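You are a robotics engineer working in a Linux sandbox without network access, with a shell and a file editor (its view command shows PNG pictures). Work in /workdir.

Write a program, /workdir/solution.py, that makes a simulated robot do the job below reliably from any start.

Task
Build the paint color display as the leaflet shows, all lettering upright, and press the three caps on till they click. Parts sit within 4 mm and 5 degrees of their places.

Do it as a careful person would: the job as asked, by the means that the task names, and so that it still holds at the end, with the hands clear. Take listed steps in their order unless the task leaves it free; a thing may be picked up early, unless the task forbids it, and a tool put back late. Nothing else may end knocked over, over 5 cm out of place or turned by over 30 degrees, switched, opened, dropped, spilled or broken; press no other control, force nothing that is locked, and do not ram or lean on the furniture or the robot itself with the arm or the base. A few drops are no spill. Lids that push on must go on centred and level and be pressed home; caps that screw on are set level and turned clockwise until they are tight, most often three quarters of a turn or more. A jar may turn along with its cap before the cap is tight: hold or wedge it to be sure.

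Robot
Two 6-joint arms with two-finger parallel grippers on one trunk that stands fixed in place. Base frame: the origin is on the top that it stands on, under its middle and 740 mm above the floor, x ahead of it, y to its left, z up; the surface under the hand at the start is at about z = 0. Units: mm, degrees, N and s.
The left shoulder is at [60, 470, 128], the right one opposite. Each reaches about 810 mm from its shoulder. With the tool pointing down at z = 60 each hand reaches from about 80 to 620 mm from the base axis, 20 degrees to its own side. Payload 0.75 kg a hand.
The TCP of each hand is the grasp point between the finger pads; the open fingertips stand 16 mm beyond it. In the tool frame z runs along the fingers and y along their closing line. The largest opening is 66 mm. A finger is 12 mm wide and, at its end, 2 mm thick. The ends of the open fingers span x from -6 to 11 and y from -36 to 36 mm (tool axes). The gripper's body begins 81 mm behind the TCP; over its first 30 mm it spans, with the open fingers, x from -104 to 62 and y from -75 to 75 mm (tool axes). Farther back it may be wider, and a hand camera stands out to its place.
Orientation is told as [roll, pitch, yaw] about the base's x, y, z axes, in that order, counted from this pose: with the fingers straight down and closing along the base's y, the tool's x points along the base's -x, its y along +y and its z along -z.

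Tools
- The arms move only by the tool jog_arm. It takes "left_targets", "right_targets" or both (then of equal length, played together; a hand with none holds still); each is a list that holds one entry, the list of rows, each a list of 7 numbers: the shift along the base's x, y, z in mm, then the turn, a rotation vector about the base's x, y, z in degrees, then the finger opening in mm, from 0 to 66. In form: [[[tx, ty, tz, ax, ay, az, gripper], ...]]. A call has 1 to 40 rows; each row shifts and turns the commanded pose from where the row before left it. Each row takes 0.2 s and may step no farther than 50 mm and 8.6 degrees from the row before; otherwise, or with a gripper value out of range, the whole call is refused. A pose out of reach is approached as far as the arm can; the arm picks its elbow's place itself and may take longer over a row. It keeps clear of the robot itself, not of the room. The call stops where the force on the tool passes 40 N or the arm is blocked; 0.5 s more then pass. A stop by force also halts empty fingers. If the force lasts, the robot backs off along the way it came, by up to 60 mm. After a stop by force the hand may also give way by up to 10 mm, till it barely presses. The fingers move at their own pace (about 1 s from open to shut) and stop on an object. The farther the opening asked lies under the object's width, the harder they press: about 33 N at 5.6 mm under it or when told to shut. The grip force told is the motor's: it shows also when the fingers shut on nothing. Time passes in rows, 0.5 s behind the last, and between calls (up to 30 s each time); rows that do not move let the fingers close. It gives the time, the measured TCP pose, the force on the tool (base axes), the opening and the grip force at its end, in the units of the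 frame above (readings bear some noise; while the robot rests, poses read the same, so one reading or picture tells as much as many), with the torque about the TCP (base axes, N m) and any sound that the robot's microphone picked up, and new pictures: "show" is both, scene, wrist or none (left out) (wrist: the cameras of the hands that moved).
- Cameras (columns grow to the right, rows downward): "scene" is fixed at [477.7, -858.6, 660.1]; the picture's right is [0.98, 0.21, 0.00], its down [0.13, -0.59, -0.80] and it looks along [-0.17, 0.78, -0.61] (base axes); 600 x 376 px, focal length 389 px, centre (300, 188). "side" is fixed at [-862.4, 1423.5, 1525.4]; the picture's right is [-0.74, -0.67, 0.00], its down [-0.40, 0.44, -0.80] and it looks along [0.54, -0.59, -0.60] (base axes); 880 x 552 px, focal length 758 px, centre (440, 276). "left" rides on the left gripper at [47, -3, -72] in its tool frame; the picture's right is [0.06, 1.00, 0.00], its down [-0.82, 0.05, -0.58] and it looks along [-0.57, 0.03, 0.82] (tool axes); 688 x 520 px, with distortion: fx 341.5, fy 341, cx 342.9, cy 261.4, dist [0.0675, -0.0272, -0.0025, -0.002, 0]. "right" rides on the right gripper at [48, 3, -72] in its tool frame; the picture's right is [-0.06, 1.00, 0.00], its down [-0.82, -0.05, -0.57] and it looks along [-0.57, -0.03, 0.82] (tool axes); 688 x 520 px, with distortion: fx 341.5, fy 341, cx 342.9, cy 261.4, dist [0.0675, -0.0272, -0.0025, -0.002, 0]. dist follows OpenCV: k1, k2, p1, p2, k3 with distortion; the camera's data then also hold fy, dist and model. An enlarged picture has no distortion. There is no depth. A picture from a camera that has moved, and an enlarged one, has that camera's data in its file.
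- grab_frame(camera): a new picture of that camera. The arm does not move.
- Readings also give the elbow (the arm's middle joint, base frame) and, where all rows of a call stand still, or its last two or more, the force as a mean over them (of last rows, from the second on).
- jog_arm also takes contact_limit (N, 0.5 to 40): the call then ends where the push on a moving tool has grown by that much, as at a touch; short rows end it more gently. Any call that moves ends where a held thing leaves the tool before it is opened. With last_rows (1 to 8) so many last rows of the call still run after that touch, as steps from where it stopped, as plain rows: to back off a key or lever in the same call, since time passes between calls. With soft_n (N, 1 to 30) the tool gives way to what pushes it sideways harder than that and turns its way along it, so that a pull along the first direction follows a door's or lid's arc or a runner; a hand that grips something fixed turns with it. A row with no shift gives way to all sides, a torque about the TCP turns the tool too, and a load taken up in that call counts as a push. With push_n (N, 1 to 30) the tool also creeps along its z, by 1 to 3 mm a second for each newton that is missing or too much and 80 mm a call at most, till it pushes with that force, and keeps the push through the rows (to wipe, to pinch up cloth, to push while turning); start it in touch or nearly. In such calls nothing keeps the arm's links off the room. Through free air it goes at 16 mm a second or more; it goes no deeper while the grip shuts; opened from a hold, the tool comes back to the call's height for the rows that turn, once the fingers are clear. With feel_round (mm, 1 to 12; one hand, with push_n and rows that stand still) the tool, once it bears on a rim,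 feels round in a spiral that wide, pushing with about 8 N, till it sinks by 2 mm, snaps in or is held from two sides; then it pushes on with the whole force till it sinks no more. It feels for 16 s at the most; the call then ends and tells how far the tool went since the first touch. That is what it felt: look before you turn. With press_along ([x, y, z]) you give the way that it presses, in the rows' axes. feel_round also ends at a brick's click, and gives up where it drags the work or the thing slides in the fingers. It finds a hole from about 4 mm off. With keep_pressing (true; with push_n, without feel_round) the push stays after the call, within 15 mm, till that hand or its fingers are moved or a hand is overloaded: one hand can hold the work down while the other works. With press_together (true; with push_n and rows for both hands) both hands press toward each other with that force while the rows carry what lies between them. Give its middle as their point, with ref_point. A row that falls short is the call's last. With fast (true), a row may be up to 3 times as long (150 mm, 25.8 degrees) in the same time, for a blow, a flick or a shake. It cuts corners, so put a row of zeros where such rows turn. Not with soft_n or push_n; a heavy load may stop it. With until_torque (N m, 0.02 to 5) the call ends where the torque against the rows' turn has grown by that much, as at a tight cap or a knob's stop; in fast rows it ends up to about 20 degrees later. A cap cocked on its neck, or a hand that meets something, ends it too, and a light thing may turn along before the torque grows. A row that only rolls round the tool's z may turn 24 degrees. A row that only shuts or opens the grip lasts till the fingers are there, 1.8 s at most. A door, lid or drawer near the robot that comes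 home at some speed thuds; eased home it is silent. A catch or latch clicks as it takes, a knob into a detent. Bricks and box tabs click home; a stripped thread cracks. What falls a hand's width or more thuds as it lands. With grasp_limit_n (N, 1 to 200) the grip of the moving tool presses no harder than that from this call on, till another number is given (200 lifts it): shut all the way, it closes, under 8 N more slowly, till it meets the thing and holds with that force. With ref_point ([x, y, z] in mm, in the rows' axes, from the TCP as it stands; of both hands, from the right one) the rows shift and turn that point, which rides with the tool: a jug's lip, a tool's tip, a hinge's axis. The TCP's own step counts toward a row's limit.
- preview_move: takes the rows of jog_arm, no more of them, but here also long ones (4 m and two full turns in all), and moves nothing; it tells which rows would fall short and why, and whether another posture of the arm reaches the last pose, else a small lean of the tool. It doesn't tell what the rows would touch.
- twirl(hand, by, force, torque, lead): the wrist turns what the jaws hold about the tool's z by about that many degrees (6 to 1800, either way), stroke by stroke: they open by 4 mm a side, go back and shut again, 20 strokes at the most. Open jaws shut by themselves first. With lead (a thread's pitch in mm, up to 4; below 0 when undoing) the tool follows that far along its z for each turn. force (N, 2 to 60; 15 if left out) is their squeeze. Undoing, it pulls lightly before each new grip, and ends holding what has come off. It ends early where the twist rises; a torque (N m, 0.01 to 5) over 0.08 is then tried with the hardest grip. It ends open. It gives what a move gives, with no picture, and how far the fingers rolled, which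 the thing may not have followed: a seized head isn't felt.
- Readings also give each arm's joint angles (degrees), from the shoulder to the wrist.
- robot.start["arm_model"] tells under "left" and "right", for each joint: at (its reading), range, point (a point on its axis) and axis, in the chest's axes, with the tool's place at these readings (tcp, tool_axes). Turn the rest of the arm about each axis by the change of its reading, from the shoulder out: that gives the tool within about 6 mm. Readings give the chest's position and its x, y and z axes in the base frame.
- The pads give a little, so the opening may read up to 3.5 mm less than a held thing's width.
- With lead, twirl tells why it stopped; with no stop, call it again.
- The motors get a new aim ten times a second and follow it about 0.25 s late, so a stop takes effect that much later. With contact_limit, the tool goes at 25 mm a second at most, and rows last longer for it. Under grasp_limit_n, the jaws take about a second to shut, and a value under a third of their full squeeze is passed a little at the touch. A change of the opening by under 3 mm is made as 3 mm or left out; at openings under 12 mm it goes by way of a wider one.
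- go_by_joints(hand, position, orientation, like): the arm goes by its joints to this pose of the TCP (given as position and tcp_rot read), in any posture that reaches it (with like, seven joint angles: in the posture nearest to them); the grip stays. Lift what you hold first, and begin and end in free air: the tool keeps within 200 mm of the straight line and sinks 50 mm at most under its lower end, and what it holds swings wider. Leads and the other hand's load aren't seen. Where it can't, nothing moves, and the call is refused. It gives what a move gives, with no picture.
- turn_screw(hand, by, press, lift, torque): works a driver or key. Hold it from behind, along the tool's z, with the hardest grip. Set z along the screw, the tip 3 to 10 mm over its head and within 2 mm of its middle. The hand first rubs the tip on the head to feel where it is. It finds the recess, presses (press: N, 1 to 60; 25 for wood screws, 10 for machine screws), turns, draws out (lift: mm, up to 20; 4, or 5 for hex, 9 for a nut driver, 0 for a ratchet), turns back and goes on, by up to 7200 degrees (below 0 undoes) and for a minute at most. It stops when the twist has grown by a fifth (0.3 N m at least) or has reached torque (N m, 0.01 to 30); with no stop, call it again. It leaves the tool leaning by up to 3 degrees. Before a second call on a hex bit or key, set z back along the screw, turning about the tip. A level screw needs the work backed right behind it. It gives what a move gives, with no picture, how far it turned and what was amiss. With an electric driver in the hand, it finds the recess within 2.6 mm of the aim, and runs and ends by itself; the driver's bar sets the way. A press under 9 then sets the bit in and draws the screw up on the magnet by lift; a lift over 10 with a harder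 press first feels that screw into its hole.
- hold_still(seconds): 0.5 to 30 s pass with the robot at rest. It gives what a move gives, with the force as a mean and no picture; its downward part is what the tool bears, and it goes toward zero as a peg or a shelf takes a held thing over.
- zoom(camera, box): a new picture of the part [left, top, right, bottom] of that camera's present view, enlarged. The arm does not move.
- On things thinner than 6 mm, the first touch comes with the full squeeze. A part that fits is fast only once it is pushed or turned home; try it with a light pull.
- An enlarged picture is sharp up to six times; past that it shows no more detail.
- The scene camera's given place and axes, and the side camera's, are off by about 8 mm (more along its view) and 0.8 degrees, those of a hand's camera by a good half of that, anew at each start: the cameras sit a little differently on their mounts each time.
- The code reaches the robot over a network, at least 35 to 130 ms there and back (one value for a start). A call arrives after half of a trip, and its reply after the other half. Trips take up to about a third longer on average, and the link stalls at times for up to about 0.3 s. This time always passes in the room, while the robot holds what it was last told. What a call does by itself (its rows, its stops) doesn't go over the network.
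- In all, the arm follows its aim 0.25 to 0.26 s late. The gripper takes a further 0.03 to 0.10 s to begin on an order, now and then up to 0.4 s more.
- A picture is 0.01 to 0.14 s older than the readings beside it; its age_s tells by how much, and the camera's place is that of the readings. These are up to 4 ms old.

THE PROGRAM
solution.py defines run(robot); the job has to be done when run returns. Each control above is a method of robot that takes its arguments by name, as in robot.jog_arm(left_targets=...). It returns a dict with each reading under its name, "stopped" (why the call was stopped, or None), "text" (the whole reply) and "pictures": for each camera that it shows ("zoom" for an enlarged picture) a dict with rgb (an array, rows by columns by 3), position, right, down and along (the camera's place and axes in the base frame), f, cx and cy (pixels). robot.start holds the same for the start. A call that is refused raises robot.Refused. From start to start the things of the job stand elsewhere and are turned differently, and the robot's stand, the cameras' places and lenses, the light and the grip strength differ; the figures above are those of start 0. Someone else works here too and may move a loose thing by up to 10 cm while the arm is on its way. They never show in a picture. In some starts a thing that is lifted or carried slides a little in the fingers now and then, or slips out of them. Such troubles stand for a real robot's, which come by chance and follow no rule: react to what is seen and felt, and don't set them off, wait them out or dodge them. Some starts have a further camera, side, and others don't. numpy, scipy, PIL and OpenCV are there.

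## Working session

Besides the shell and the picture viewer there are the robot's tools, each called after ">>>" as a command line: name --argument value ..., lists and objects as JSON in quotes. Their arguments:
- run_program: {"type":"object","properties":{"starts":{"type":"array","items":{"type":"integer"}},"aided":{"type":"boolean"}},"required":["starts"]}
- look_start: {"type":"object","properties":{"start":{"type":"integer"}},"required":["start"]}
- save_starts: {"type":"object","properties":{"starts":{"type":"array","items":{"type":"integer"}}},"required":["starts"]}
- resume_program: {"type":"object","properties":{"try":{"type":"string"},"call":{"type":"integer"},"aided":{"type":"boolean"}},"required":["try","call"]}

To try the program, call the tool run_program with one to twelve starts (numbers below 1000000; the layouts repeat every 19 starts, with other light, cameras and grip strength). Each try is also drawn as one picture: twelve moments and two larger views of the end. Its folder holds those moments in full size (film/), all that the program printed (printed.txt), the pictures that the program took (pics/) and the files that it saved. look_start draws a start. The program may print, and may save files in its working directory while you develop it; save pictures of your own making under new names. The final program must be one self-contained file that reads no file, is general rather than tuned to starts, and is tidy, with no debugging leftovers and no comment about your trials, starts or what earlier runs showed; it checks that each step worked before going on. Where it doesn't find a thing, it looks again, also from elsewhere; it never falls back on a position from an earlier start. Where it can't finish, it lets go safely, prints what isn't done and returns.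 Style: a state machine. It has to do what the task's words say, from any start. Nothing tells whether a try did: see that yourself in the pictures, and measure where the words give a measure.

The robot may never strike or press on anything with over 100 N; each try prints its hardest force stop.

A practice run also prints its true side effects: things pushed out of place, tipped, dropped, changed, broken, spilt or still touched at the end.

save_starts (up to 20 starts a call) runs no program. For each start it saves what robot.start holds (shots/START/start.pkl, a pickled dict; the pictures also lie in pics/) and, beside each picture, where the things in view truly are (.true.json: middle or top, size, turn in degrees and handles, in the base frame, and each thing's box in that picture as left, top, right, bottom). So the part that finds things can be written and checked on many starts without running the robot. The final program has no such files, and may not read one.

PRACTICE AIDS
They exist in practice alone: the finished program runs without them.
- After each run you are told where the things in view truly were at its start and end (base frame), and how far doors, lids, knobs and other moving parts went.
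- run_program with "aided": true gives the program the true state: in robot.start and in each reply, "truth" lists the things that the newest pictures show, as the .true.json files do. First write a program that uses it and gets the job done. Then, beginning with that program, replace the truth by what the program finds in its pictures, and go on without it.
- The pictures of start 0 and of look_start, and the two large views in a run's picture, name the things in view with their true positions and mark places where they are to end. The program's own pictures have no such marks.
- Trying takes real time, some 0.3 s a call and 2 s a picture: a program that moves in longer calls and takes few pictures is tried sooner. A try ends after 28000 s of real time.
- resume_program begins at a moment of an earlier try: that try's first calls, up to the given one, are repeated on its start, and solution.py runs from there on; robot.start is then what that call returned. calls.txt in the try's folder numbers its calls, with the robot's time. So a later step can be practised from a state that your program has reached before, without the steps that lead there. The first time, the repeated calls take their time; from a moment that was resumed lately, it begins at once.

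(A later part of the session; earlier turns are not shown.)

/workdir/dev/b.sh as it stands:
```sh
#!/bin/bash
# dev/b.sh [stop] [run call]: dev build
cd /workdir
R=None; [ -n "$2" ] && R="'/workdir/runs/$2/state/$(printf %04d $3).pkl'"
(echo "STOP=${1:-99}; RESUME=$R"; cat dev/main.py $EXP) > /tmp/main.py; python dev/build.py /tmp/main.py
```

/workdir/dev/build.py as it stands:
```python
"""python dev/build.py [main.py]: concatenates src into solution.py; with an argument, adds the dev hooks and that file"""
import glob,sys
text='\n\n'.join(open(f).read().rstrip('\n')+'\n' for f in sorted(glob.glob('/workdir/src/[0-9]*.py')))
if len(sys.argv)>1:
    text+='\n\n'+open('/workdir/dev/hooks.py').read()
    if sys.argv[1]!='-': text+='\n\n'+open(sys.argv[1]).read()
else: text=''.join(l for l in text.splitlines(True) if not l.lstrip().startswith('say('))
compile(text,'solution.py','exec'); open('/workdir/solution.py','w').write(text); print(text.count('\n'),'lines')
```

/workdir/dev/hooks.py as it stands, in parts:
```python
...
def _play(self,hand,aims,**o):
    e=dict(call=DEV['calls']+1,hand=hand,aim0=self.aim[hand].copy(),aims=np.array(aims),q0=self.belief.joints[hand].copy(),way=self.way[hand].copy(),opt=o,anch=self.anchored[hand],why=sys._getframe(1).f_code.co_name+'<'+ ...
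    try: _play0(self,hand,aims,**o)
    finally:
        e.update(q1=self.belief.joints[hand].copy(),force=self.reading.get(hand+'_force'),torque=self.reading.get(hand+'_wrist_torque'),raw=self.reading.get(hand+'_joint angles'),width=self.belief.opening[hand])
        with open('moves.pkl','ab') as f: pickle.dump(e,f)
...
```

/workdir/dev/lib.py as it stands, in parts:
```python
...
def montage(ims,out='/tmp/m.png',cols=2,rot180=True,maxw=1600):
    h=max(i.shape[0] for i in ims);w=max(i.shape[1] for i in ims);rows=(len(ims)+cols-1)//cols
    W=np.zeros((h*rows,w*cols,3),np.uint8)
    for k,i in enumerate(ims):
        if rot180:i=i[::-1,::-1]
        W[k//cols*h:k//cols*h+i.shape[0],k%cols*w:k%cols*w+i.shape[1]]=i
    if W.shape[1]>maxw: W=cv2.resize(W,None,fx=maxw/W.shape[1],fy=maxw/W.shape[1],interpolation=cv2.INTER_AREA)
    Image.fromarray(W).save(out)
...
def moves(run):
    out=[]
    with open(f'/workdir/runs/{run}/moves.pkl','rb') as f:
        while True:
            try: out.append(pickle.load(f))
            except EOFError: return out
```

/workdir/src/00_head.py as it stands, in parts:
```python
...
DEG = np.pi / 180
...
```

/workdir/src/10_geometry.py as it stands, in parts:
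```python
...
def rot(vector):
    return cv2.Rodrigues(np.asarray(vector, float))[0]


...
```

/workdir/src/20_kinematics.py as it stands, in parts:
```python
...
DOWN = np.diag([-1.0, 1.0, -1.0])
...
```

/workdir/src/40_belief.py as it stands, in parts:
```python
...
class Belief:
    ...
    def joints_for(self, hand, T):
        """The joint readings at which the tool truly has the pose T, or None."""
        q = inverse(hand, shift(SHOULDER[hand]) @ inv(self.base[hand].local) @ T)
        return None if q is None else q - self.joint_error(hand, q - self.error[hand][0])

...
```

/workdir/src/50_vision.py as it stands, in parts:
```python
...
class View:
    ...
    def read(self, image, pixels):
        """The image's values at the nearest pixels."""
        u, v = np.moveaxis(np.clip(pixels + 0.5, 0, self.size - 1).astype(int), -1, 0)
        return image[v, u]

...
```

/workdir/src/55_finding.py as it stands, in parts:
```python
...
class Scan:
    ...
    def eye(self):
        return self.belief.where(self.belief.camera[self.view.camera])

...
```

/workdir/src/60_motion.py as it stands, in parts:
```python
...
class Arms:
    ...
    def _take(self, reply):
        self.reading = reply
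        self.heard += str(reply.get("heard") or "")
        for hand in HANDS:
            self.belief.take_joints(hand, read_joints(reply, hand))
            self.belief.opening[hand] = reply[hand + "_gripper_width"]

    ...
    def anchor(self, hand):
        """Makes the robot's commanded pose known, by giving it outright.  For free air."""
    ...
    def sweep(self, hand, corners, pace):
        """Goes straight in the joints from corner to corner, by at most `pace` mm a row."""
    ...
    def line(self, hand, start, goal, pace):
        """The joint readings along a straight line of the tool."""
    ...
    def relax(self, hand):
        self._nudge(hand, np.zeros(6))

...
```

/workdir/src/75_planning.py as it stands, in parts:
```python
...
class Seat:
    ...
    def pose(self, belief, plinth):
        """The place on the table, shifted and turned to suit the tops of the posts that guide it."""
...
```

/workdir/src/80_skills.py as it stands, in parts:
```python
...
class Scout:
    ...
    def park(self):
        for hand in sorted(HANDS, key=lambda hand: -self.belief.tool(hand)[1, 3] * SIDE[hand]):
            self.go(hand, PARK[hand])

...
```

>>> run_program --starts '[43,51,45,50]' --aided true

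```text
start 43: the program ran to its end; ended at 144 s after 97 calls; force stops 0; side effects: none; picture: runs/028_start43/film.png
truly, at the start (base frame, mm): display plinth middle [398.0, -163.0, 17.0], turned -88.0 degrees; title sign middle [174.0, -246.0, 12.0], turned 102.0 degrees; top rail middle [175.0, -189.0, 6.0], turned 139.0 degrees; grooved post middle [485.0, -357.0, 93.0], turned -96.0 degrees; grooved post middle [478.0, -423.0, 93.0], turned -96.0 degrees; grooved post middle [471.0, -488.0, 93.0], turned -96.0 degrees; red sample slat middle [326.0, 336.0, 16.0], turned -106.0 degrees; orange sample slat middle [486.0, 145.0, 16.0], turned -131.0 degrees; yellow sample slat middle [205.0, -64.0, 16.0], turned -16.0 degrees; white sample slat middle [292.0, 224.0, 22.0], turned -90.0 degrees; black sample slat middle [456.0, 21.0, 16.0], turned 164.0 degrees; blue sample slat middle [141.0, 45.0, 16.0], turned 140.0 degrees; green sample slat middle [235.0, 52.0, 16.0], turned -103.0 degrees; pink sample slat middle [141.0, 130.0, 16.0], turned 134.0 degrees; china post cap middle [443.0, -564.0, 12.0], turned -169.0 degrees; china post cap middle [249.0, -325.0, 12.0], turned 94.0 degrees
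truly, at the end (base frame, mm): display plinth middle [398.0, -163.0, 17.0], turned -88.0 degrees; title sign middle [174.0, -246.0, 12.0], turned 102.0 degrees; top rail middle [175.0, -189.0, 6.0], turned 139.0 degrees; grooved post middle [485.0, -357.0, 93.0], turned -96.0 degrees; grooved post middle [478.0, -423.0, 93.0], turned -96.0 degrees; grooved post middle [471.0, -488.0, 93.0], turned -96.0 degrees; red sample slat middle [326.0, 336.0, 16.0], turned -106.0 degrees; orange sample slat middle [486.0, 145.0, 16.0], turned -131.0 degrees; yellow sample slat middle [205.0, -64.0, 16.0], turned -16.0 degrees; white sample slat middle [292.0, 224.0, 22.0], turned -90.0 degrees; black sample slat middle [456.0, 21.0, 16.0], turned 164.0 degrees; blue sample slat middle [141.0, 45.0, 16.0], turned 140.0 degrees; green sample slat middle [235.0, 52.0, 16.0], turned -103.0 degrees; pink sample slat middle [141.0, 130.0, 16.0], turned 134.0 degrees; china post cap middle [443.0, -564.0, 12.0], turned -169.0 degrees; china post cap middle [249.0, -325.0, 12.0], turned 94.0 degrees

start 51: the program ran to its end; ended at 151 s after 108 calls; force stops 0; side effects: none; picture: runs/028_start51/film.png
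truly, at the start (base frame, mm): display plinth middle [251.0, -14.0, 17.0], turned -92.0 degrees; title sign middle [60.0, -195.0, 16.0], turned -153.0 degrees; top rail middle [83.0, -16.0, 6.0], turned -89.0 degrees; grooved post middle [390.0, -230.0, 93.0], turned -102.0 degrees; grooved post middle [376.0, -294.0, 93.0], turned -102.0 degrees; grooved post middle [362.0, -359.0, 93.0], turned -102.0 degrees; red sample slat middle [497.0, 355.0, 16.0], turned -29.0 degrees; orange sample slat middle [119.0, 219.0, 16.0], turned 89.0 degrees; yellow sample slat middle [53.0, 230.0, 16.0], turned 67.0 degrees; white sample slat middle [153.0, 65.0, 16.0], turned -98.0 degrees; black sample slat middle [481.0, 244.0, 16.0], turned -3.0 degrees; blue sample slat middle [350.0, -20.0, 16.0], turned 102.0 degrees; green sample slat middle [283.0, 449.0, 16.0], turned -37.0 degrees; pink sample slat middle [142.0, -63.0, 16.0], turned 106.0 degrees; china post cap middle [421.0, -483.0, 12.0], turned -128.0 degrees; china post cap middle [159.0, -153.0, 12.0], turned -64.0 degrees
truly, at the end (base frame, mm): display plinth middle [251.0, -14.0, 17.0], turned -92.0 degrees; title sign middle [60.0, -195.0, 16.0], turned -153.0 degrees; top rail middle [83.0, -16.0, 6.0], turned -89.0 degrees; grooved post middle [390.0, -230.0, 93.0], turned -102.0 degrees; grooved post middle [376.0, -294.0, 93.0], turned -102.0 degrees; grooved post middle [362.0, -359.0, 93.0], turned -102.0 degrees; red sample slat middle [497.0, 355.0, 16.0], turned -29.0 degrees; orange sample slat middle [119.0, 219.0, 16.0], turned 89.0 degrees; yellow sample slat middle [53.0, 230.0, 16.0], turned 67.0 degrees; white sample slat middle [153.0, 65.0, 16.0], turned -98.0 degrees; black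 sample slat middle [481.0, 244.0, 16.0], turned -3.0 degrees; blue sample slat middle [350.0, -20.0, 16.0], turned 102.0 degrees; green sample slat middle [283.0, 449.0, 16.0], turned -37.0 degrees; pink sample slat middle [142.0, -63.0, 16.0], turned 106.0 degrees; china post cap middle [421.0, -483.0, 12.0], turned -128.0 degrees; china post cap middle [159.0, -153.0, 12.0], turned -64.0 degrees

start 45: the program ran to its end; ended at 136 s after 93 calls; force stops 0; side effects: none; picture: runs/028_start45/film.png
truly, at the start (base frame, mm): display plinth middle [298.0, -50.0, 17.0], turned -91.0 degrees; title sign middle [126.0, -273.0, 16.0], turned -49.0 degrees; top rail middle [206.0, -53.0, 6.0], turned -86.0 degrees; grooved post middle [429.0, -345.0, 93.0], turned -97.0 degrees; grooved post middle [421.0, -410.0, 93.0], turned -97.0 degrees; grooved post middle [413.0, -476.0, 93.0], turned -97.0 degrees; red sample slat middle [117.0, -133.0, 16.0], turned -10.0 degrees; orange sample slat middle [490.0, 186.0, 16.0], turned 173.0 degrees; yellow sample slat middle [420.0, 123.0, 16.0], turned -92.0 degrees; white sample slat middle [453.0, 348.0, 16.0], turned 123.0 degrees; black sample slat middle [400.0, -52.0, 16.0], turned -92.0 degrees; blue sample slat middle [219.0, 392.0, 16.0], turned 134.0 degrees; green sample slat middle [416.0, 235.0, 16.0], turned 89.0 degrees; pink sample slat middle [39.0, 302.0, 16.0], turned -22.0 degrees; china post cap middle [90.0, -78.0, 12.0], turned 140.0 degrees; china post cap middle [387.0, -166.0, 12.0], turned 149.0 degrees
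truly, at the end (base frame, mm): display plinth middle [298.0, -50.0, 17.0], turned -91.0 degrees; title sign middle [126.0, -273.0, 16.0], turned -49.0 degrees; top rail middle [206.0, -53.0, 6.0], turned -86.0 degrees; grooved post middle [429.0, -345.0, 93.0], turned -97.0 degrees; grooved post middle [421.0, -410.0, 93.0], turned -97.0 degrees; grooved post middle [413.0, -476.0, 93.0], turned -97.0 degrees; red sample slat middle [117.0, -133.0, 16.0], turned -10.0 degrees; orange sample slat middle [490.0, 186.0, 16.0], turned 173.0 degrees; yellow sample slat middle [420.0, 123.0, 16.0], turned -92.0 degrees; white sample slat middle [453.0, 348.0, 16.0], turned 123.0 degrees; black sample slat middle [400.0, -52.0, 16.0], turned -92.0 degrees; blue sample slat middle [219.0, 392.0, 16.0], turned 134.0 degrees; green sample slat middle [416.0, 235.0, 16.0], turned 89.0 degrees; pink sample slat middle [39.0, 302.0, 16.0], turned -22.0 degrees; china post cap middle [90.0, -78.0, 12.0], turned 140.0 degrees; china post cap middle [387.0, -166.0, 12.0], turned 149.0 degrees

start 50: the program ran to its end; ended at 157 s after 108 calls; force stops 0; side effects: none; picture: runs/028_start50/film.png
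truly, at the start (base frame, mm): display plinth middle [413.0, -84.0, 17.0], turned 88.0 degrees; title sign middle [277.0, -97.0, 28.0], turned 162.0 degrees; top rail middle [268.0, -132.0, 6.0], turned 90.0 degrees; grooved post middle [320.0, -309.0, 93.0], turned -90.0 degrees; grooved post middle [320.0, -375.0, 93.0], turned -90.0 degrees; grooved post middle [320.0, -441.0, 93.0], turned -90.0 degrees; red sample slat middle [240.0, 190.0, 16.0], turned 72.0 degrees; orange sample slat middle [135.0, 304.0, 16.0], turned 175.0 degrees; yellow sample slat middle [452.0, 91.0, 5.0], turned 13.0 degrees; white sample slat middle [292.0, 274.0, 22.0], turned -90.0 degrees; black sample slat middle [139.0, 159.0, 16.0], turned 96.0 degrees; blue sample slat middle [489.0, 363.0, 16.0], turned -30.0 degrees; green sample slat middle [253.0, 55.0, 16.0], turned 137.0 degrees; pink sample slat middle [552.0, 231.0, 16.0], turned 76.0 degrees; china post cap middle [129.0, -13.0, 12.0], turned -100.0 degrees; china post cap middle [518.0, -428.0, 12.0], turned -20.0 degrees
truly, at the end (base frame, mm): display plinth middle [413.0, -84.0, 17.0], turned 88.0 degrees; title sign middle [277.0, -97.0, 28.0], turned 162.0 degrees; top rail middle [268.0, -132.0, 6.0], turned 90.0 degrees; grooved post middle [320.0, -309.0, 93.0], turned -90.0 degrees; grooved post middle [320.0, -375.0, 93.0], turned -90.0 degrees; grooved post middle [320.0, -441.0, 93.0], turned -90.0 degrees; red sample slat middle [240.0, 190.0, 16.0], turned 72.0 degrees; orange sample slat middle [135.0, 304.0, 16.0], turned 175.0 degrees; yellow sample slat middle [452.0, 91.0, 5.0], turned 13.0 degrees; white sample slat middle [292.0, 274.0, 22.0], turned -90.0 degrees; black sample slat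 middle [139.0, 159.0, 16.0], turned 96.0 degrees; blue sample slat middle [489.0, 363.0, 16.0], turned -30.0 degrees; green sample slat middle [253.0, 55.0, 16.0], turned 137.0 degrees; pink sample slat middle [552.0, 231.0, 16.0], turned 76.0 degrees; china post cap middle [129.0, -13.0, 12.0], turned -100.0 degrees; china post cap middle [518.0, -428.0, 12.0], turned -20.0 degrees
```

```bash
cd /workdir; for s in 43 51 45 50; do grep -h miss runs/028_start$s/printed.txt | awk '{printf "%s/%s ",$(NF-1),$NF}'; echo; done; cat > /tmp/a.py <<'EOF'
exec(open('/workdir/dev/lib.py').read())
np.set_printoptions(formatter={'float':lambda x:f'{x:5.2f}' if abs(x)>.004 else '    .'})
M=moves(sys.argv[1])
for e in M:
    if int(sys.argv[2])<=e['call']<=int(sys.argv[3]):
        print(e['call'],e['why'][:12].ljust(12),'aim-q0',(e['aims'][-1]-e['q0'])/DEG,'moved',(e['q1']-e['q0'])/DEG,'aim-q1',(e['aims'][-1]-e['q1'])/DEG)
EOF
python /tmp/a.py 028_start51 5 45
```

```text
0.42/5 0.34/3 0.24/7 1.03/8 0.4/4 0.36/3 0.42/7 0.94/8 0.66/8 0.29/2 0.32/3 0.22/6 0.42/3 0.44/7 0.35/5 
0.45/2 0.99/8 0.96/8 0.27/8 1.18/8 0.31/1 0.4/8 0.42/6 0.35/7 0.43/5 0.3/2 2.26/8 0.44/3 0.95/8 1.29/8 
0.32/2 0.3/4 0.2/2 1.94/8 0.39/2 0.32/8 0.34/6 0.43/5 0.26/2 0.55/8 0.42/1 0.43/4 0.91/8 2.09/8 0.38/7 
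0.14/1 0.36/1 0.38/1 1.35/8 0.19/7 0.59/8 0.47/8 0.33/8 1.01/8 0.3/3 1.16/8 0.42/5 1.13/8 0.76/8 2.15/8 
5 follow<sweep aim-q0 [-41.97 -56.71 50.21  0.26  4.99 -41.92] moved [-41.20 -55.76 50.11  0.18  4.91 -41.28] aim-q1 [-0.77 -0.95  0.10  0.08  0.09 -0.64]
6 _nudge<relax aim-q0 [-0.05 -0.28 -0.27  0.02 -0.02 -0.06] moved [ 0.17  0.01  0.04 -0.01  0.01  0.19] aim-q1 [-0.23 -0.29 -0.32  0.03 -0.03 -0.24]
7 follow<sweep aim-q0 [29.80 51.31 -51.75 -0.22 -0.83 -60.47] moved [29.66 51.26 -50.41 -0.30 -1.18 -60.36] aim-q1 [ 0.15  0.05 -1.34  0.08  0.36 -0.11]
8 _nudge<relax aim-q0 [-0.05 -1.23 -0.34  0.02 -0.02 -0.03] moved [ 0.01  0.04 -0.10     .  0.07 -0.04] aim-q1 [-0.06 -1.27 -0.24  0.03 -0.09  0.01]
9 _nudge<align aim-q0 [-0.05 -1.23 -0.34  0.56 -0.02  0.81] moved [    .  0.02     .  0.42 -0.06  0.50] aim-q1 [-0.06 -1.25 -0.34  0.14  0.05  0.31]
10 _nudge<align aim-q0 [-0.05 -1.23 -0.34  0.02  0.22  0.39] moved [    . -0.02  0.01     .  0.02  0.30] aim-q1 [-0.05 -1.21 -0.35  0.03  0.21  0.09]
11 _nudge<align aim-q0 [-0.05 -3.12  1.39  0.37 -1.13 -0.03] moved [ 0.02 -0.72  1.44 -0.02 -1.06  0.01] aim-q1 [-0.07 -2.40 -0.05  0.40 -0.07 -0.04]
12 _nudge<align aim-q0 [-0.05 -1.22 -0.34  0.45 -0.02 -0.03] moved [-0.02 -0.07  0.12  0.33 -0.04 -0.02] aim-q1 [-0.04 -1.15 -0.46  0.12  0.02 -0.01]
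13 _nudge<align aim-q0 [-0.05 -1.22 -0.34 -0.26 -0.02 -0.03] moved [-0.01  0.03 -0.14 -0.33  0.09  0.01] aim-q1 [-0.04 -1.25 -0.20  0.07 -0.11 -0.04]
14 _nudge<align aim-q0 [-0.05 -1.22 -0.34  0.50 -0.02 -0.03] moved [-0.03 -0.02 -0.03  0.45  0.05 -0.01] aim-q1 [-0.02 -1.21 -0.30  0.06 -0.06 -0.02]
15 _nudge<align aim-q0 [-0.05 -1.22 -0.34 -0.29 -0.02 -0.03] moved [ 0.02  0.01 -0.12 -0.37  0.17 -0.03] aim-q1 [-0.07 -1.23 -0.22  0.08 -0.19     .]
16 _nudge<align aim-q0 [-0.05 -1.22 -0.34  0.46 -0.24 -0.03] moved [-0.03 -0.01  0.02  0.46 -0.37 -0.01] aim-q1 [-0.02 -1.22 -0.35     .  0.13 -0.02]
17 _nudge<align aim-q0 [-0.05 -1.22 -0.34 -0.35  0.50 -0.03] moved [    .  0.01 -0.05 -0.40  0.48 -0.05] aim-q1 [-0.05 -1.23 -0.29  0.05  0.02  0.02]
18 _nudge<align aim-q0 [-0.05 -1.22 -0.34  0.45 -0.32 -0.03] moved [    . -0.01  0.03  0.42 -0.22     .] aim-q1 [-0.05 -1.22 -0.36  0.03 -0.10 -0.03]
19 _nudge<align aim-q0 [-0.05 -3.09  1.36 -0.62 -1.04 -0.88] moved [ 0.03 -0.68  1.35 -0.55 -1.02 -0.50] aim-q1 [-0.09 -2.41  0.01 -0.08 -0.01 -0.38]
20 _nudge<align aim-q0 [-0.05 -1.21 -0.34  0.02  0.35 -0.44] moved [-0.04 -0.10  0.43  0.01 -0.14 -0.32] aim-q1 [-0.02 -1.12 -0.76  0.01  0.50 -0.12]
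21 _nudge<align aim-q0 [-0.05 -2.57 -0.34  0.02 -0.28  0.40] moved [ 0.02 -0.10  0.02 -0.01 -0.08  0.36] aim-q1 [-0.08 -2.47 -0.35  0.03 -0.21  0.04]
22 _nudge<align aim-q0 [-0.05 -2.58 -0.34  0.02 -0.02 -0.49] moved [-0.04 -0.29  0.12  0.02 -0.09 -0.42] aim-q1 [-0.01 -2.28 -0.46     .  0.08 -0.08]
23 _nudge<align aim-q0 [-0.05 -1.21 -0.34  0.03 -0.24  0.44] moved [-0.03 -0.03 -0.01     . -0.43  0.19] aim-q1 [-0.02 -1.18 -0.33  0.03  0.18  0.26]
24 _nudge<align aim-q0 [-0.05 -1.21 -1.16  0.32  1.06 -0.03] moved [ 0.02 -0.02 -0.03 -0.01  0.60  0.11] aim-q1 [-0.07 -1.18 -1.13  0.33  0.46 -0.13]
25 _nudge<align aim-q0 [-0.05 -1.21 -1.00  0.37 -0.02 -0.03] moved [-0.01 -0.02 -0.25  0.00  0.03     .] aim-q1 [-0.04 -1.19 -0.76  0.36 -0.05 -0.03]
26 _nudge<align aim-q0 [-0.05 -1.20 -0.34  0.44 -0.02 -0.03] moved [ 0.01     . -0.02  0.38 -0.03     .] aim-q1 [-0.06 -1.21 -0.32  0.06  0.01 -0.03]
27 follow<sweep aim-q0 [18.94  0.33  0.60  6.78 -13.17 19.83] moved [18.83  0.96  0.99  6.44 -12.88 19.87] aim-q1 [ 0.11 -0.63 -0.40  0.34 -0.29 -0.04]
28 _nudge<relax aim-q0 [-0.06 -1.23 -0.34  0.05 -0.03 -0.06] moved [ 0.02 -0.02     .     .  0.07  0.01] aim-q1 [-0.07 -1.21 -0.34  0.04 -0.11 -0.07]
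29 _nudge<align aim-q0 [-0.06 -2.87  1.07  0.54 -0.93  0.44] moved [ 0.03 -0.31  0.91  0.36 -0.71  0.42] aim-q1 [-0.09 -2.57  0.16  0.19 -0.22  0.02]
30 _nudge<align aim-q0 [-0.06 -2.57 -0.34 -0.25  0.23 -0.41] moved [    . -0.08  0.05 -0.10  0.23     .] aim-q1 [-0.05 -2.49 -0.39 -0.16     . -0.41]
31 _nudge<align aim-q0 [-0.06 -1.22 -0.34  0.05 -0.45 -0.47] moved [-0.04 -0.02 -0.01 -0.17 -0.29 -0.41] aim-q1 [-0.02 -1.20 -0.33  0.22 -0.16 -0.05]
32 _nudge<align aim-q0 [-0.06 -1.22 -0.34  0.49  0.25  0.42] moved [    . -0.03 -0.01  0.41  0.18  0.34] aim-q1 [-0.06 -1.19 -0.32  0.08  0.08  0.08]
33 _nudge<align aim-q0 [-0.06 -1.22 -0.34 -0.35 -0.03 -0.06] moved [-0.02  0.06 -0.06 -0.35  0.06 -0.00] aim-q1 [-0.04 -1.28 -0.28     . -0.09 -0.06]
34 _nudge<align aim-q0 [-0.06 -1.22 -0.34  0.50 -0.03 -0.33] moved [ 0.01     .  0.01  0.36     . -0.29] aim-q1 [-0.07 -1.22 -0.34  0.14 -0.03 -0.04]
35 _nudge<align aim-q0 [-0.06 -1.22 -0.34 -0.29 -0.03  0.47] moved [ 0.01 -0.02 -0.00 -0.48  0.01  0.50] aim-q1 [-0.06 -1.20 -0.33  0.19 -0.04 -0.03]
36 _nudge<align aim-q0 [-0.06 -1.22 -0.34  0.62 -0.03 -0.52] moved [-0.02     .     .  0.45     . -0.26] aim-q1 [-0.04 -1.22 -0.34  0.18 -0.04 -0.26]
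37 _nudge<align aim-q0 [-0.06 -3.99  2.88  0.69 -1.95 -1.00] moved [ 0.06 -1.50  2.79  0.49 -1.81 -0.46] aim-q1 [-0.12 -2.48  0.09  0.20 -0.14 -0.53]
38 _nudge<align aim-q0 [-0.06 -1.20 -0.34 -0.31  0.24 -0.58] moved [-0.03 -0.01  0.08 -0.45  0.17 -0.50] aim-q1 [-0.03 -1.19 -0.42  0.14  0.07 -0.08]
39 _nudge<align aim-q0 [-0.06 -2.46 -0.34  0.66 -0.38  0.38] moved [ 0.03 -0.01 -0.06  0.35  0.03  0.60] aim-q1 [-0.09 -2.44 -0.28  0.32 -0.41 -0.22]
40 _nudge<align aim-q0 [-0.06 -1.20 -0.34  0.05 -0.46 -0.68] moved [-0.02 -0.13  0.04 -0.07 -0.40 -0.40] aim-q1 [-0.04 -1.07 -0.37  0.12 -0.06 -0.28]
41 _nudge<align aim-q0 [-0.06 -1.20 -0.34  0.05  0.34 -0.06] moved [-0.02 -0.02 -0.02  0.03  0.51     .] aim-q1 [-0.04 -1.18 -0.32  0.01 -0.16 -0.06]
42 _nudge<align aim-q0 [-0.06 -1.20 -0.34  0.05 -0.56 -0.06] moved [ 0.01     . -0.06 -0.09 -0.24  0.01] aim-q1 [-0.07 -1.20 -0.27  0.13 -0.32 -0.07]
43 _nudge<align aim-q0 [-0.06 -1.20 -0.34  0.33 -0.03 -0.06] moved [ 0.02     .  0.01 -0.04 -0.18  0.01] aim-q1 [-0.07 -1.20 -0.34  0.37  0.14 -0.07]
44 _nudge<align aim-q0 [-0.06 -1.20 -0.34  0.43  0.33 -0.06] moved [ 0.02  0.01 -0.05 -0.01  0.52  0.11] aim-q1 [-0.07 -1.21 -0.29  0.44 -0.19 -0.17]
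45 _nudge<align aim-q0 [-0.06  0.28 -1.41 -2.24 -1.27  0.54] moved [-0.04  0.62 -0.81 -2.09 -0.95  0.39] aim-q1 [-0.02 -0.34 -0.60 -0.15 -0.32  0.15]
```

```bash
cd /workdir; cat > /tmp/a.py <<'EOF'
exec(open('/workdir/dev/lib.py').read())
ims=[]
for j in range(6):
    im=np.full((420,520,3),255,np.uint8); R=[1.5,3.5,2,1.5,1.5,1.5][j]; S=[.6,3,1.3,.6,.6,.6][j]
    f=lambda x,y:(int(260+x/R*250),int(210-y/S*200))
    for v in np.arange(-4,4,.25): cv2.line(im,f(v,-9),f(v,9),(230,230,230) if v%1 else (150,150,150)); cv2.line(im,f(-9,v),f(9,v),(230,230,230) if v%1 else (150,150,150))
    for s,c in zip((43,51,45,50),[(0,0,255),(255,0,0),(0,150,0),(0,0,0)]):
        for e in moves(f'028_start{s}'):
            if e['why'].startswith('_nudge<align'):
                cv2.circle(im,f(np.clip((e['aims'][-1]-e['q0'])[j]/DEG,-R,R),(e['aims'][-1]-e['q1'])[j]/DEG),2,c if e['hand']=='right' else c,-1 if e['hand']=='right' else 1)
    cv2.putText(im,f'j{j} x aim-q0, y aim-q1, grid .25',(5,14),0,.5,(0,0,0)); ims.append(im)
montage(ims,cols=3,rot180=False)
EOF
python /tmp/a.py
```

```text
(no output)
```

View /tmp/m.png

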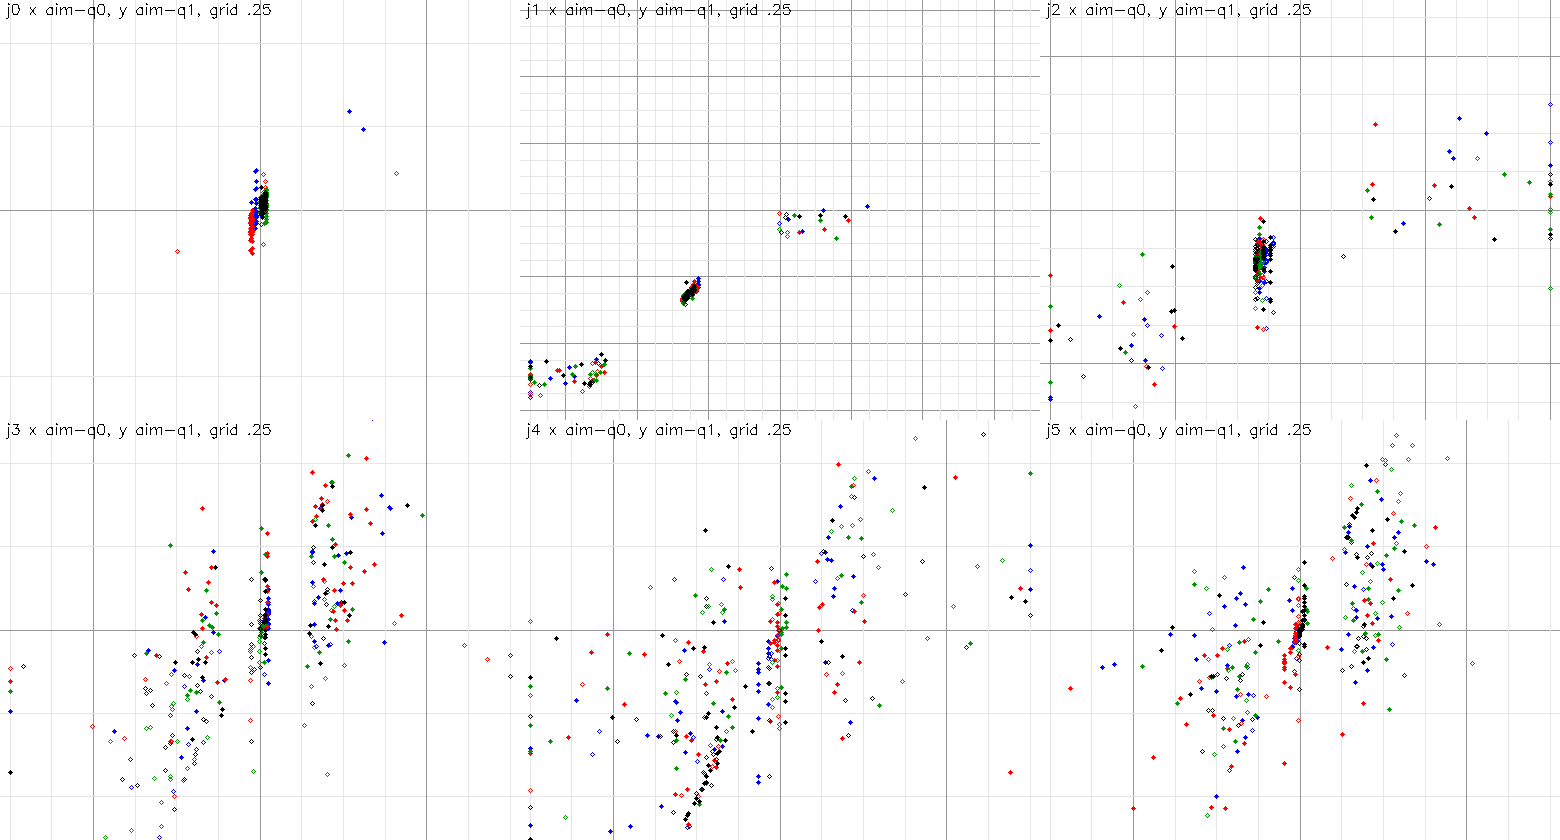

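```bash
cd /workdir; cat > /tmp/exp.py <<'EOF'
def experiment(job):
    w=job.worker; b=job.belief; arms=w.arms; hand='right'; R=job.robot
    np.set_printoptions(formatter={'float':lambda x:f'{x:5.2f}' if abs(x)>.004 else '    .'})
    w.park()
    T=pose(rot(Z*90*DEG)@rot(Y*-15*DEG)@DOWN,[330,-60,260]); q=b.joints_for(hand,T)
    arms.anchor(hand); arms.sweep(hand,[q],40); arms.relax(hand)
    a0=arms.aim[hand].copy(); q0=b.joints[hand].copy(); E=np.eye(6)*DEG
    def show(t): r=arms.reading; print(t,'q',(b.joints[hand]-q0)/DEG,'raw',r['right_joint angles'],r['right_position'],r['right_tcp_rot'])
    for k in range(3): arms._play(hand,[a0]*3); show('still')
    arms._take(R.hold_still(seconds=3)); show('hold ')
    for j in (4,3):
        for v in list(np.arange(.1,1.45,.1)):
            arms._play(hand,[a0+E[j]*v]*2); show(f'j{j} {v:.2f}')
        arms._play(hand,[a0]*3)
    for j in (4,):
      for n in (2,5,10):
        for k in range(6):
            v=.05*k
            arms._play(hand,[a0-E[j]*1.5]*3+[a0+E[j]*(-1.5+(1.5+v)*s) for s in np.arange(1,n+1)/n]+[a0+E[j]*v]); show(f'run j{j} n{n} {v:.2f}')
EOF
EXP=/tmp/exp.py dev/b.sh
```

```text
2472 lines
```

>>> run_program --starts '[51]' --aided true

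```text
start 51: the program ran to its end; ended at 99 s after 60 calls; force stops 0; side effects: none; picture: runs/029_start51/film.png
truly, at the start (base frame, mm): display plinth middle [251.0, -14.0, 17.0], turned -92.0 degrees; title sign middle [60.0, -195.0, 16.0], turned -153.0 degrees; top rail middle [83.0, -16.0, 6.0], turned -89.0 degrees; grooved post middle [390.0, -230.0, 93.0], turned -102.0 degrees; grooved post middle [376.0, -294.0, 93.0], turned -102.0 degrees; grooved post middle [362.0, -359.0, 93.0], turned -102.0 degrees; red sample slat middle [497.0, 355.0, 16.0], turned -29.0 degrees; orange sample slat middle [119.0, 219.0, 16.0], turned 89.0 degrees; yellow sample slat middle [53.0, 230.0, 16.0], turned 67.0 degrees; white sample slat middle [153.0, 65.0, 16.0], turned -98.0 degrees; black sample slat middle [481.0, 244.0, 16.0], turned -3.0 degrees; blue sample slat middle [350.0, -20.0, 16.0], turned 102.0 degrees; green sample slat middle [283.0, 449.0, 16.0], turned -37.0 degrees; pink sample slat middle [142.0, -63.0, 16.0], turned 106.0 degrees; china post cap middle [421.0, -483.0, 12.0], turned -128.0 degrees; china post cap middle [159.0, -153.0, 12.0], turned -64.0 degrees
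truly, at the end (base frame, mm): display plinth middle [251.0, -14.0, 17.0], turned -92.0 degrees; title sign middle [60.0, -195.0, 16.0], turned -153.0 degrees; top rail middle [83.0, -16.0, 6.0], turned -89.0 degrees; grooved post middle [390.0, -230.0, 93.0], turned -102.0 degrees; grooved post middle [376.0, -294.0, 93.0], turned -102.0 degrees; grooved post middle [362.0, -359.0, 93.0], turned -102.0 degrees; red sample slat middle [497.0, 355.0, 16.0], turned -29.0 degrees; orange sample slat middle [119.0, 219.0, 16.0], turned 89.0 degrees; yellow sample slat middle [53.0, 230.0, 16.0], turned 67.0 degrees; white sample slat middle [153.0, 65.0, 16.0], turned -98.0 degrees; black sample slat middle [481.0, 244.0, 16.0], turned -3.0 degrees; blue sample slat middle [350.0, -20.0, 16.0], turned 102.0 degrees; green sample slat middle [283.0, 449.0, 16.0], turned -37.0 degrees; pink sample slat middle [142.0, -63.0, 16.0], turned 106.0 degrees; china post cap middle [421.0, -483.0, 12.0], turned -128.0 degrees; china post cap middle [159.0, -153.0, 12.0], turned -64.0 degrees
```

```bash
cd /workdir; grep -v '^ *$' runs/029_start51/printed.txt | sed 's/, / /g'
```

```text
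still q [ 0.01  0.02     .     .  0.04  0.05] raw [52.9 18.8 0.0 59.9 8.9 89.3 -36.5] [329.6 -61.6 258.4] [0.0 -14.9 90.3]
still q [ 0.01  0.01  0.03     .  0.05  0.05] raw [52.9 18.8 0.0 59.9 8.9 89.3 -36.5] [329.5 -61.7 258.3] [0.0 -14.9 90.3]
still q [ 0.02     .  0.09     .  0.02  0.05] raw [52.9 18.8 0.0 60.0 8.9 89.3 -36.5] [329.4 -61.7 258.1] [0.0 -14.9 90.3]
hold  q [ 0.02 -0.03  0.16     . -0.01  0.05] raw [52.9 18.8 0.0 60.1 8.9 89.3 -36.5] [329.3 -61.8 257.9] [0.0 -14.9 90.3]
j4 0.10 q [ 0.05 -0.04  0.18 -0.01     .  0.06] raw [53.0 18.8 0.0 60.1 8.9 89.3 -36.5] [329.1 -61.8 257.9] [0.0 -14.9 90.3]
j4 0.20 q [ 0.05 -0.04  0.18 -0.01     .  0.06] raw [53.0 18.8 0.0 60.1 8.9 89.3 -36.5] [329.1 -61.8 257.9] [0.0 -14.9 90.3]
j4 0.30 q [ 0.05 -0.07  0.22  0.16  0.34  0.01] raw [53.0 18.8 0.0 60.1 9.1 89.6 -36.6] [327.8 -62.6 257.7] [0.3 -14.7 90.3]
j4 0.40 q [ 0.03 -0.08  0.23  0.18  0.35     .] raw [52.9 18.8 0.0 60.1 9.1 89.6 -36.6] [327.8 -62.7 257.8] [0.3 -14.7 90.3]
j4 0.50 q [    . -0.08  0.21  0.17  0.37  0.04] raw [52.9 18.7 0.0 60.1 9.1 89.7 -36.6] [328.0 -62.8 257.9] [0.3 -14.7 90.2]
j4 0.60 q [-0.02 -0.08  0.21  0.21  0.40  0.03] raw [52.9 18.7 0.0 60.1 9.1 89.7 -36.6] [328.0 -62.9 257.9] [0.4 -14.7 90.2]
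j4 0.70 q [-0.01 -0.08  0.22  0.20  0.40  0.08] raw [52.9 18.7 0.0 60.1 9.1 89.7 -36.5] [328.0 -62.9 257.8] [0.4 -14.7 90.2]
j4 0.80 q [-0.00 -0.09  0.30  0.17  0.40  0.08] raw [52.9 18.7 0.0 60.2 9.1 89.7 -36.5] [327.9 -63.1 257.4] [0.4 -14.6 90.2]
j4 0.90 q [-0.05 -0.07  0.30  0.07  0.74  0.06] raw [52.9 18.7 0.0 60.2 9.0 90.0 -36.5] [327.8 -64.4 257.0] [0.6 -14.2 90.2]
j4 1.00 q [-0.04 -0.07  0.29  0.07  0.80  0.06] raw [52.9 18.7 0.0 60.2 9.0 90.1 -36.5] [327.7 -64.5 257.0] [0.6 -14.2 90.2]
j4 1.10 q [-0.04 -0.07  0.29  0.07  0.80  0.06] raw [52.9 18.7 0.0 60.2 9.0 90.1 -36.5] [327.7 -64.5 257.0] [0.6 -14.2 90.2]
j4 1.20 q [-0.05 -0.08  0.30  0.07  0.81  0.06] raw [52.9 18.7 0.0 60.2 9.0 90.1 -36.5] [327.7 -64.6 257.0] [0.6 -14.2 90.2]
j4 1.30 q [-0.03 -0.14  0.36  0.19  1.17  0.02] raw [52.9 18.7 0.0 60.2 9.1 90.4 -36.6] [326.2 -65.5 257.0] [0.9 -14.0 90.2]
j4 1.40 q [-0.06 -0.13  0.35  0.23  1.17  0.05] raw [52.9 18.7 0.0 60.2 9.2 90.4 -36.5] [326.4 -65.6 257.0] [0.9 -14.0 90.2]
j3 0.10 q [-0.10 -0.12  0.30  0.27  0.51 -0.01] raw [52.8 18.7 0.0 60.2 9.2 89.8 -36.6] [328.0 -63.7 257.6] [0.5 -14.6 90.2]
j3 0.20 q [-0.10 -0.10  0.27  0.29  0.28 -0.01] raw [52.8 18.7 0.0 60.2 9.2 89.6 -36.6] [328.5 -62.9 257.8] [0.4 -14.8 90.2]
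j3 0.30 q [-0.10 -0.11  0.28  0.29  0.23 -0.01] raw [52.8 18.7 0.0 60.2 9.2 89.5 -36.6] [328.6 -62.8 257.9] [0.4 -14.8 90.2]
j3 0.40 q [-0.09 -0.11  0.29  0.25  0.21 -0.01] raw [52.8 18.7 0.0 60.2 9.2 89.5 -36.6] [328.6 -62.8 257.9] [0.3 -14.8 90.2]
j3 0.50 q [-0.08 -0.11  0.27  0.26  0.20     .] raw [52.8 18.7 0.0 60.2 9.2 89.5 -36.6] [328.6 -62.7 258.0] [0.3 -14.8 90.2]
j3 0.60 q [-0.09 -0.16  0.31  0.78  0.22 -0.06] raw [52.8 18.7 0.0 60.2 9.7 89.5 -36.6] [327.0 -62.0 258.4] [0.7 -15.2 90.3]
j3 0.70 q [-0.09 -0.14  0.27  0.78  0.26 -0.06] raw [52.8 18.7 0.0 60.1 9.7 89.5 -36.6] [327.0 -62.0 258.5] [0.7 -15.2 90.3]
j3 0.80 q [-0.09 -0.14  0.23  0.78  0.25 -0.06] raw [52.8 18.7 0.0 60.1 9.7 89.5 -36.6] [327.1 -61.9 258.7] [0.7 -15.2 90.3]
j3 0.90 q [-0.09 -0.15  0.23  0.78  0.25 -0.01] raw [52.8 18.7 0.0 60.1 9.7 89.5 -36.6] [327.1 -61.9 258.8] [0.7 -15.2 90.2]
j3 1.00 q [-0.09 -0.15  0.21  0.78  0.24 -0.00] raw [52.8 18.7 0.0 60.1 9.7 89.5 -36.6] [327.1 -61.8 258.9] [0.7 -15.2 90.2]
j3 1.10 q [-0.08 -0.15  0.16  1.30  0.20  0.10] raw [52.8 18.7 0.0 60.1 10.2 89.5 -36.5] [325.8 -60.5 259.6] [1.1 -15.6 90.1]
j3 1.20 q [-0.09 -0.15  0.16  1.30  0.17  0.09] raw [52.8 18.6 0.0 60.1 10.2 89.5 -36.5] [325.9 -60.4 259.6] [1.1 -15.6 90.1]
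j3 1.30 q [-0.09 -0.15  0.16  1.30  0.17  0.09] raw [52.8 18.6 0.0 60.1 10.2 89.5 -36.5] [325.9 -60.4 259.6] [1.1 -15.6 90.1]
j3 1.40 q [-0.09 -0.14  0.11  1.30  0.20  0.10] raw [52.8 18.6 0.0 60.0 10.2 89.5 -36.5] [325.9 -60.4 259.7] [1.1 -15.6 90.1]
run j4 n2 0.00 q [-0.13 -0.16  0.04  0.17 -0.27 -0.00] raw [52.8 18.6 0.0 59.9 9.1 89.0 -36.6] [330.4 -61.5 260.0] [-0.2 -15.4 90.2]
run j4 n2 0.05 q [-0.16 -0.16  0.13  0.27 -0.28 -0.13] raw [52.8 18.6 0.0 60.0 9.2 89.0 -36.7] [330.3 -61.6 259.5] [-0.1 -15.4 90.3]
run j4 n2 0.10 q [-0.12 -0.16  0.15  0.09 -0.17  0.09] raw [52.8 18.6 0.0 60.0 9.0 89.1 -36.5] [330.2 -62.1 259.3] [-0.1 -15.2 90.1]
run j4 n2 0.15 q [-0.13 -0.19  0.14  0.10  0.13  0.19] raw [52.8 18.6 0.0 60.0 9.0 89.4 -36.4] [329.6 -63.0 259.3] [0.1 -15.0 90.0]
run j4 n2 0.20 q [-0.11 -0.19  0.15  0.06 -0.06  0.19] raw [52.8 18.6 0.0 60.0 9.0 89.2 -36.4] [330.0 -62.5 259.4] [-0.1 -15.1 90.0]
run j4 n2 0.25 q [-0.13 -0.20  0.11  0.20  0.45 -0.01] raw [52.8 18.6 0.0 60.0 9.1 89.7 -36.6] [328.7 -63.6 259.5] [0.3 -14.8 90.2]
run j4 n5 0.00 q [-0.13 -0.20  0.03  0.16  0.07  0.10] raw [52.8 18.6 0.0 59.9 9.1 89.3 -36.5] [329.7 -62.5 260.2] [0.0 -15.1 90.1]
run j4 n5 0.05 q [-0.12 -0.16  0.11  0.17  0.11  0.09] raw [52.8 18.6 0.0 60.0 9.1 89.4 -36.5] [329.5 -62.6 259.3] [0.1 -15.0 90.1]
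run j4 n5 0.10 q [-0.14 -0.18  0.12  0.25 -0.07 -0.11] raw [52.8 18.6 0.0 60.0 9.2 89.2 -36.7] [329.7 -62.1 259.6] [0.0 -15.2 90.3]
run j4 n5 0.15 q [-0.15 -0.18  0.38  0.18 -0.33  0.10] raw [52.8 18.6 0.0 60.3 9.1 89.0 -36.5] [330.2 -62.1 258.2] [0.0 -15.2 90.0]
run j4 n5 0.20 q [-0.15 -0.21  0.20  0.06  0.02  0.17] raw [52.8 18.6 0.0 60.1 9.0 89.3 -36.4] [330.0 -63.0 259.2] [0.0 -15.0 90.0]
run j4 n5 0.25 q [-0.11 -0.19  0.08  0.12  0.30  0.20] raw [52.8 18.6 0.0 60.0 9.0 89.6 -36.4] [329.2 -63.2 259.6] [0.2 -14.9 90.0]
run j4 n10 0.00 q [-0.11 -0.18  0.10  0.21  0.21  0.10] raw [52.8 18.6 0.0 60.0 9.1 89.5 -36.5] [329.1 -62.8 259.5] [0.2 -15.0 90.1]
run j4 n10 0.05 q [-0.15 -0.17 -0.39  0.38  0.60 -0.03] raw [52.8 18.6 0.0 59.5 9.3 89.9 -36.6] [328.8 -62.8 262.1] [0.2 -15.2 90.3]
run j4 n10 0.10 q [-0.11 -0.16 -0.49  0.08  0.16  0.19] raw [52.8 18.7 0.0 59.4 9.0 89.4 -36.4] [330.4 -61.8 262.8] [-0.3 -15.4 90.1]
run j4 n10 0.15 q [-0.09 -0.13 -0.69  0.19  0.33  0.27] raw [52.8 18.7 0.0 59.2 9.1 89.6 -36.3] [329.9 -61.5 263.6] [-0.2 -15.5 90.1]
run j4 n10 0.20 q [-0.11 -0.12 -0.71  0.21  0.44  0.16] raw [52.8 18.7 0.0 59.2 9.1 89.7 -36.4] [329.8 -61.8 263.6] [-0.1 -15.4 90.2]
run j4 n10 0.25 q [-0.19 -0.07 -0.93  0.17  0.51 -0.11] raw [52.7 18.7 0.0 59.0 9.1 89.8 -36.7] [330.7 -61.9 264.4] [-0.3 -15.4 90.4]
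[60 99s] END 45s wall
```

```bash
cd /workdir; cat > /tmp/exp.py <<'EOF'
def experiment(job):
    w=job.worker; b=job.belief; arms=w.arms; hand='right'; R=job.robot
    np.set_printoptions(formatter={'float':lambda x:f'{x:5.2f}' if abs(x)>.004 else '    .'})
    w.park()
    T=pose(rot(Z*90*DEG)@rot(Y*-15*DEG)@DOWN,[330,-60,260]); q=b.joints_for(hand,T)
    arms.anchor(hand); arms.sweep(hand,[q],40); arms.relax(hand)
    a0=arms.aim[hand].copy(); q0=b.joints[hand].copy(); E=np.eye(6)*DEG
    print('a0-q0',(a0-q0)/DEG)
    def show(t): r=arms.reading; print(t,'q',(b.joints[hand]-q0)/DEG,r['right_position'])
    for j,amp in ((4,.8),(3,.8),(4,.4)):
        for v in list(np.arange(0,1.05,.1))+list(np.arange(.9,-.05,-.15)):
            a=a0+E[j]*v
            arms._play(hand,[a+E[1]*amp,a-E[1]*amp,a,a]); show(f'j{j} w{amp} {v:.2f}')
    for big in (1.5,3):
        for k in range(6):
            v=.05*k
            arms._play(hand,[a0-E[4]*big]*3+[a0+E[4]*v]*3); show(f'run {big} {v:.2f}')
EOF
EXP=/tmp/exp.py dev/b.sh
```

```text
2470 lines
```

>>> run_program --starts '[51]' --aided true

```text
start 51: the program ran to its end; ended at 113 s after 74 calls; force stops 0; side effects: none; picture: runs/030_start51/film.png
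truly, at the start (base frame, mm): display plinth middle [251.0, -14.0, 17.0], turned -92.0 degrees; title sign middle [60.0, -195.0, 16.0], turned -153.0 degrees; top rail middle [83.0, -16.0, 6.0], turned -89.0 degrees; grooved post middle [390.0, -230.0, 93.0], turned -102.0 degrees; grooved post middle [376.0, -294.0, 93.0], turned -102.0 degrees; grooved post middle [362.0, -359.0, 93.0], turned -102.0 degrees; red sample slat middle [497.0, 355.0, 16.0], turned -29.0 degrees; orange sample slat middle [119.0, 219.0, 16.0], turned 89.0 degrees; yellow sample slat middle [53.0, 230.0, 16.0], turned 67.0 degrees; white sample slat middle [153.0, 65.0, 16.0], turned -98.0 degrees; black sample slat middle [481.0, 244.0, 16.0], turned -3.0 degrees; blue sample slat middle [350.0, -20.0, 16.0], turned 102.0 degrees; green sample slat middle [283.0, 449.0, 16.0], turned -37.0 degrees; pink sample slat middle [142.0, -63.0, 16.0], turned 106.0 degrees; china post cap middle [421.0, -483.0, 12.0], turned -128.0 degrees; china post cap middle [159.0, -153.0, 12.0], turned -64.0 degrees
truly, at the end (base frame, mm): display plinth middle [251.0, -14.0, 17.0], turned -92.0 degrees; title sign middle [60.0, -195.0, 16.0], turned -153.0 degrees; top rail middle [83.0, -16.0, 6.0], turned -89.0 degrees; grooved post middle [390.0, -230.0, 93.0], turned -102.0 degrees; grooved post middle [376.0, -294.0, 93.0], turned -102.0 degrees; grooved post middle [362.0, -359.0, 93.0], turned -102.0 degrees; red sample slat middle [497.0, 355.0, 16.0], turned -29.0 degrees; orange sample slat middle [119.0, 219.0, 16.0], turned 89.0 degrees; yellow sample slat middle [53.0, 230.0, 16.0], turned 67.0 degrees; white sample slat middle [153.0, 65.0, 16.0], turned -98.0 degrees; black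 sample slat middle [481.0, 244.0, 16.0], turned -3.0 degrees; blue sample slat middle [350.0, -20.0, 16.0], turned 102.0 degrees; green sample slat middle [283.0, 449.0, 16.0], turned -37.0 degrees; pink sample slat middle [142.0, -63.0, 16.0], turned 106.0 degrees; china post cap middle [421.0, -483.0, 12.0], turned -128.0 degrees; china post cap middle [159.0, -153.0, 12.0], turned -64.0 degrees
```

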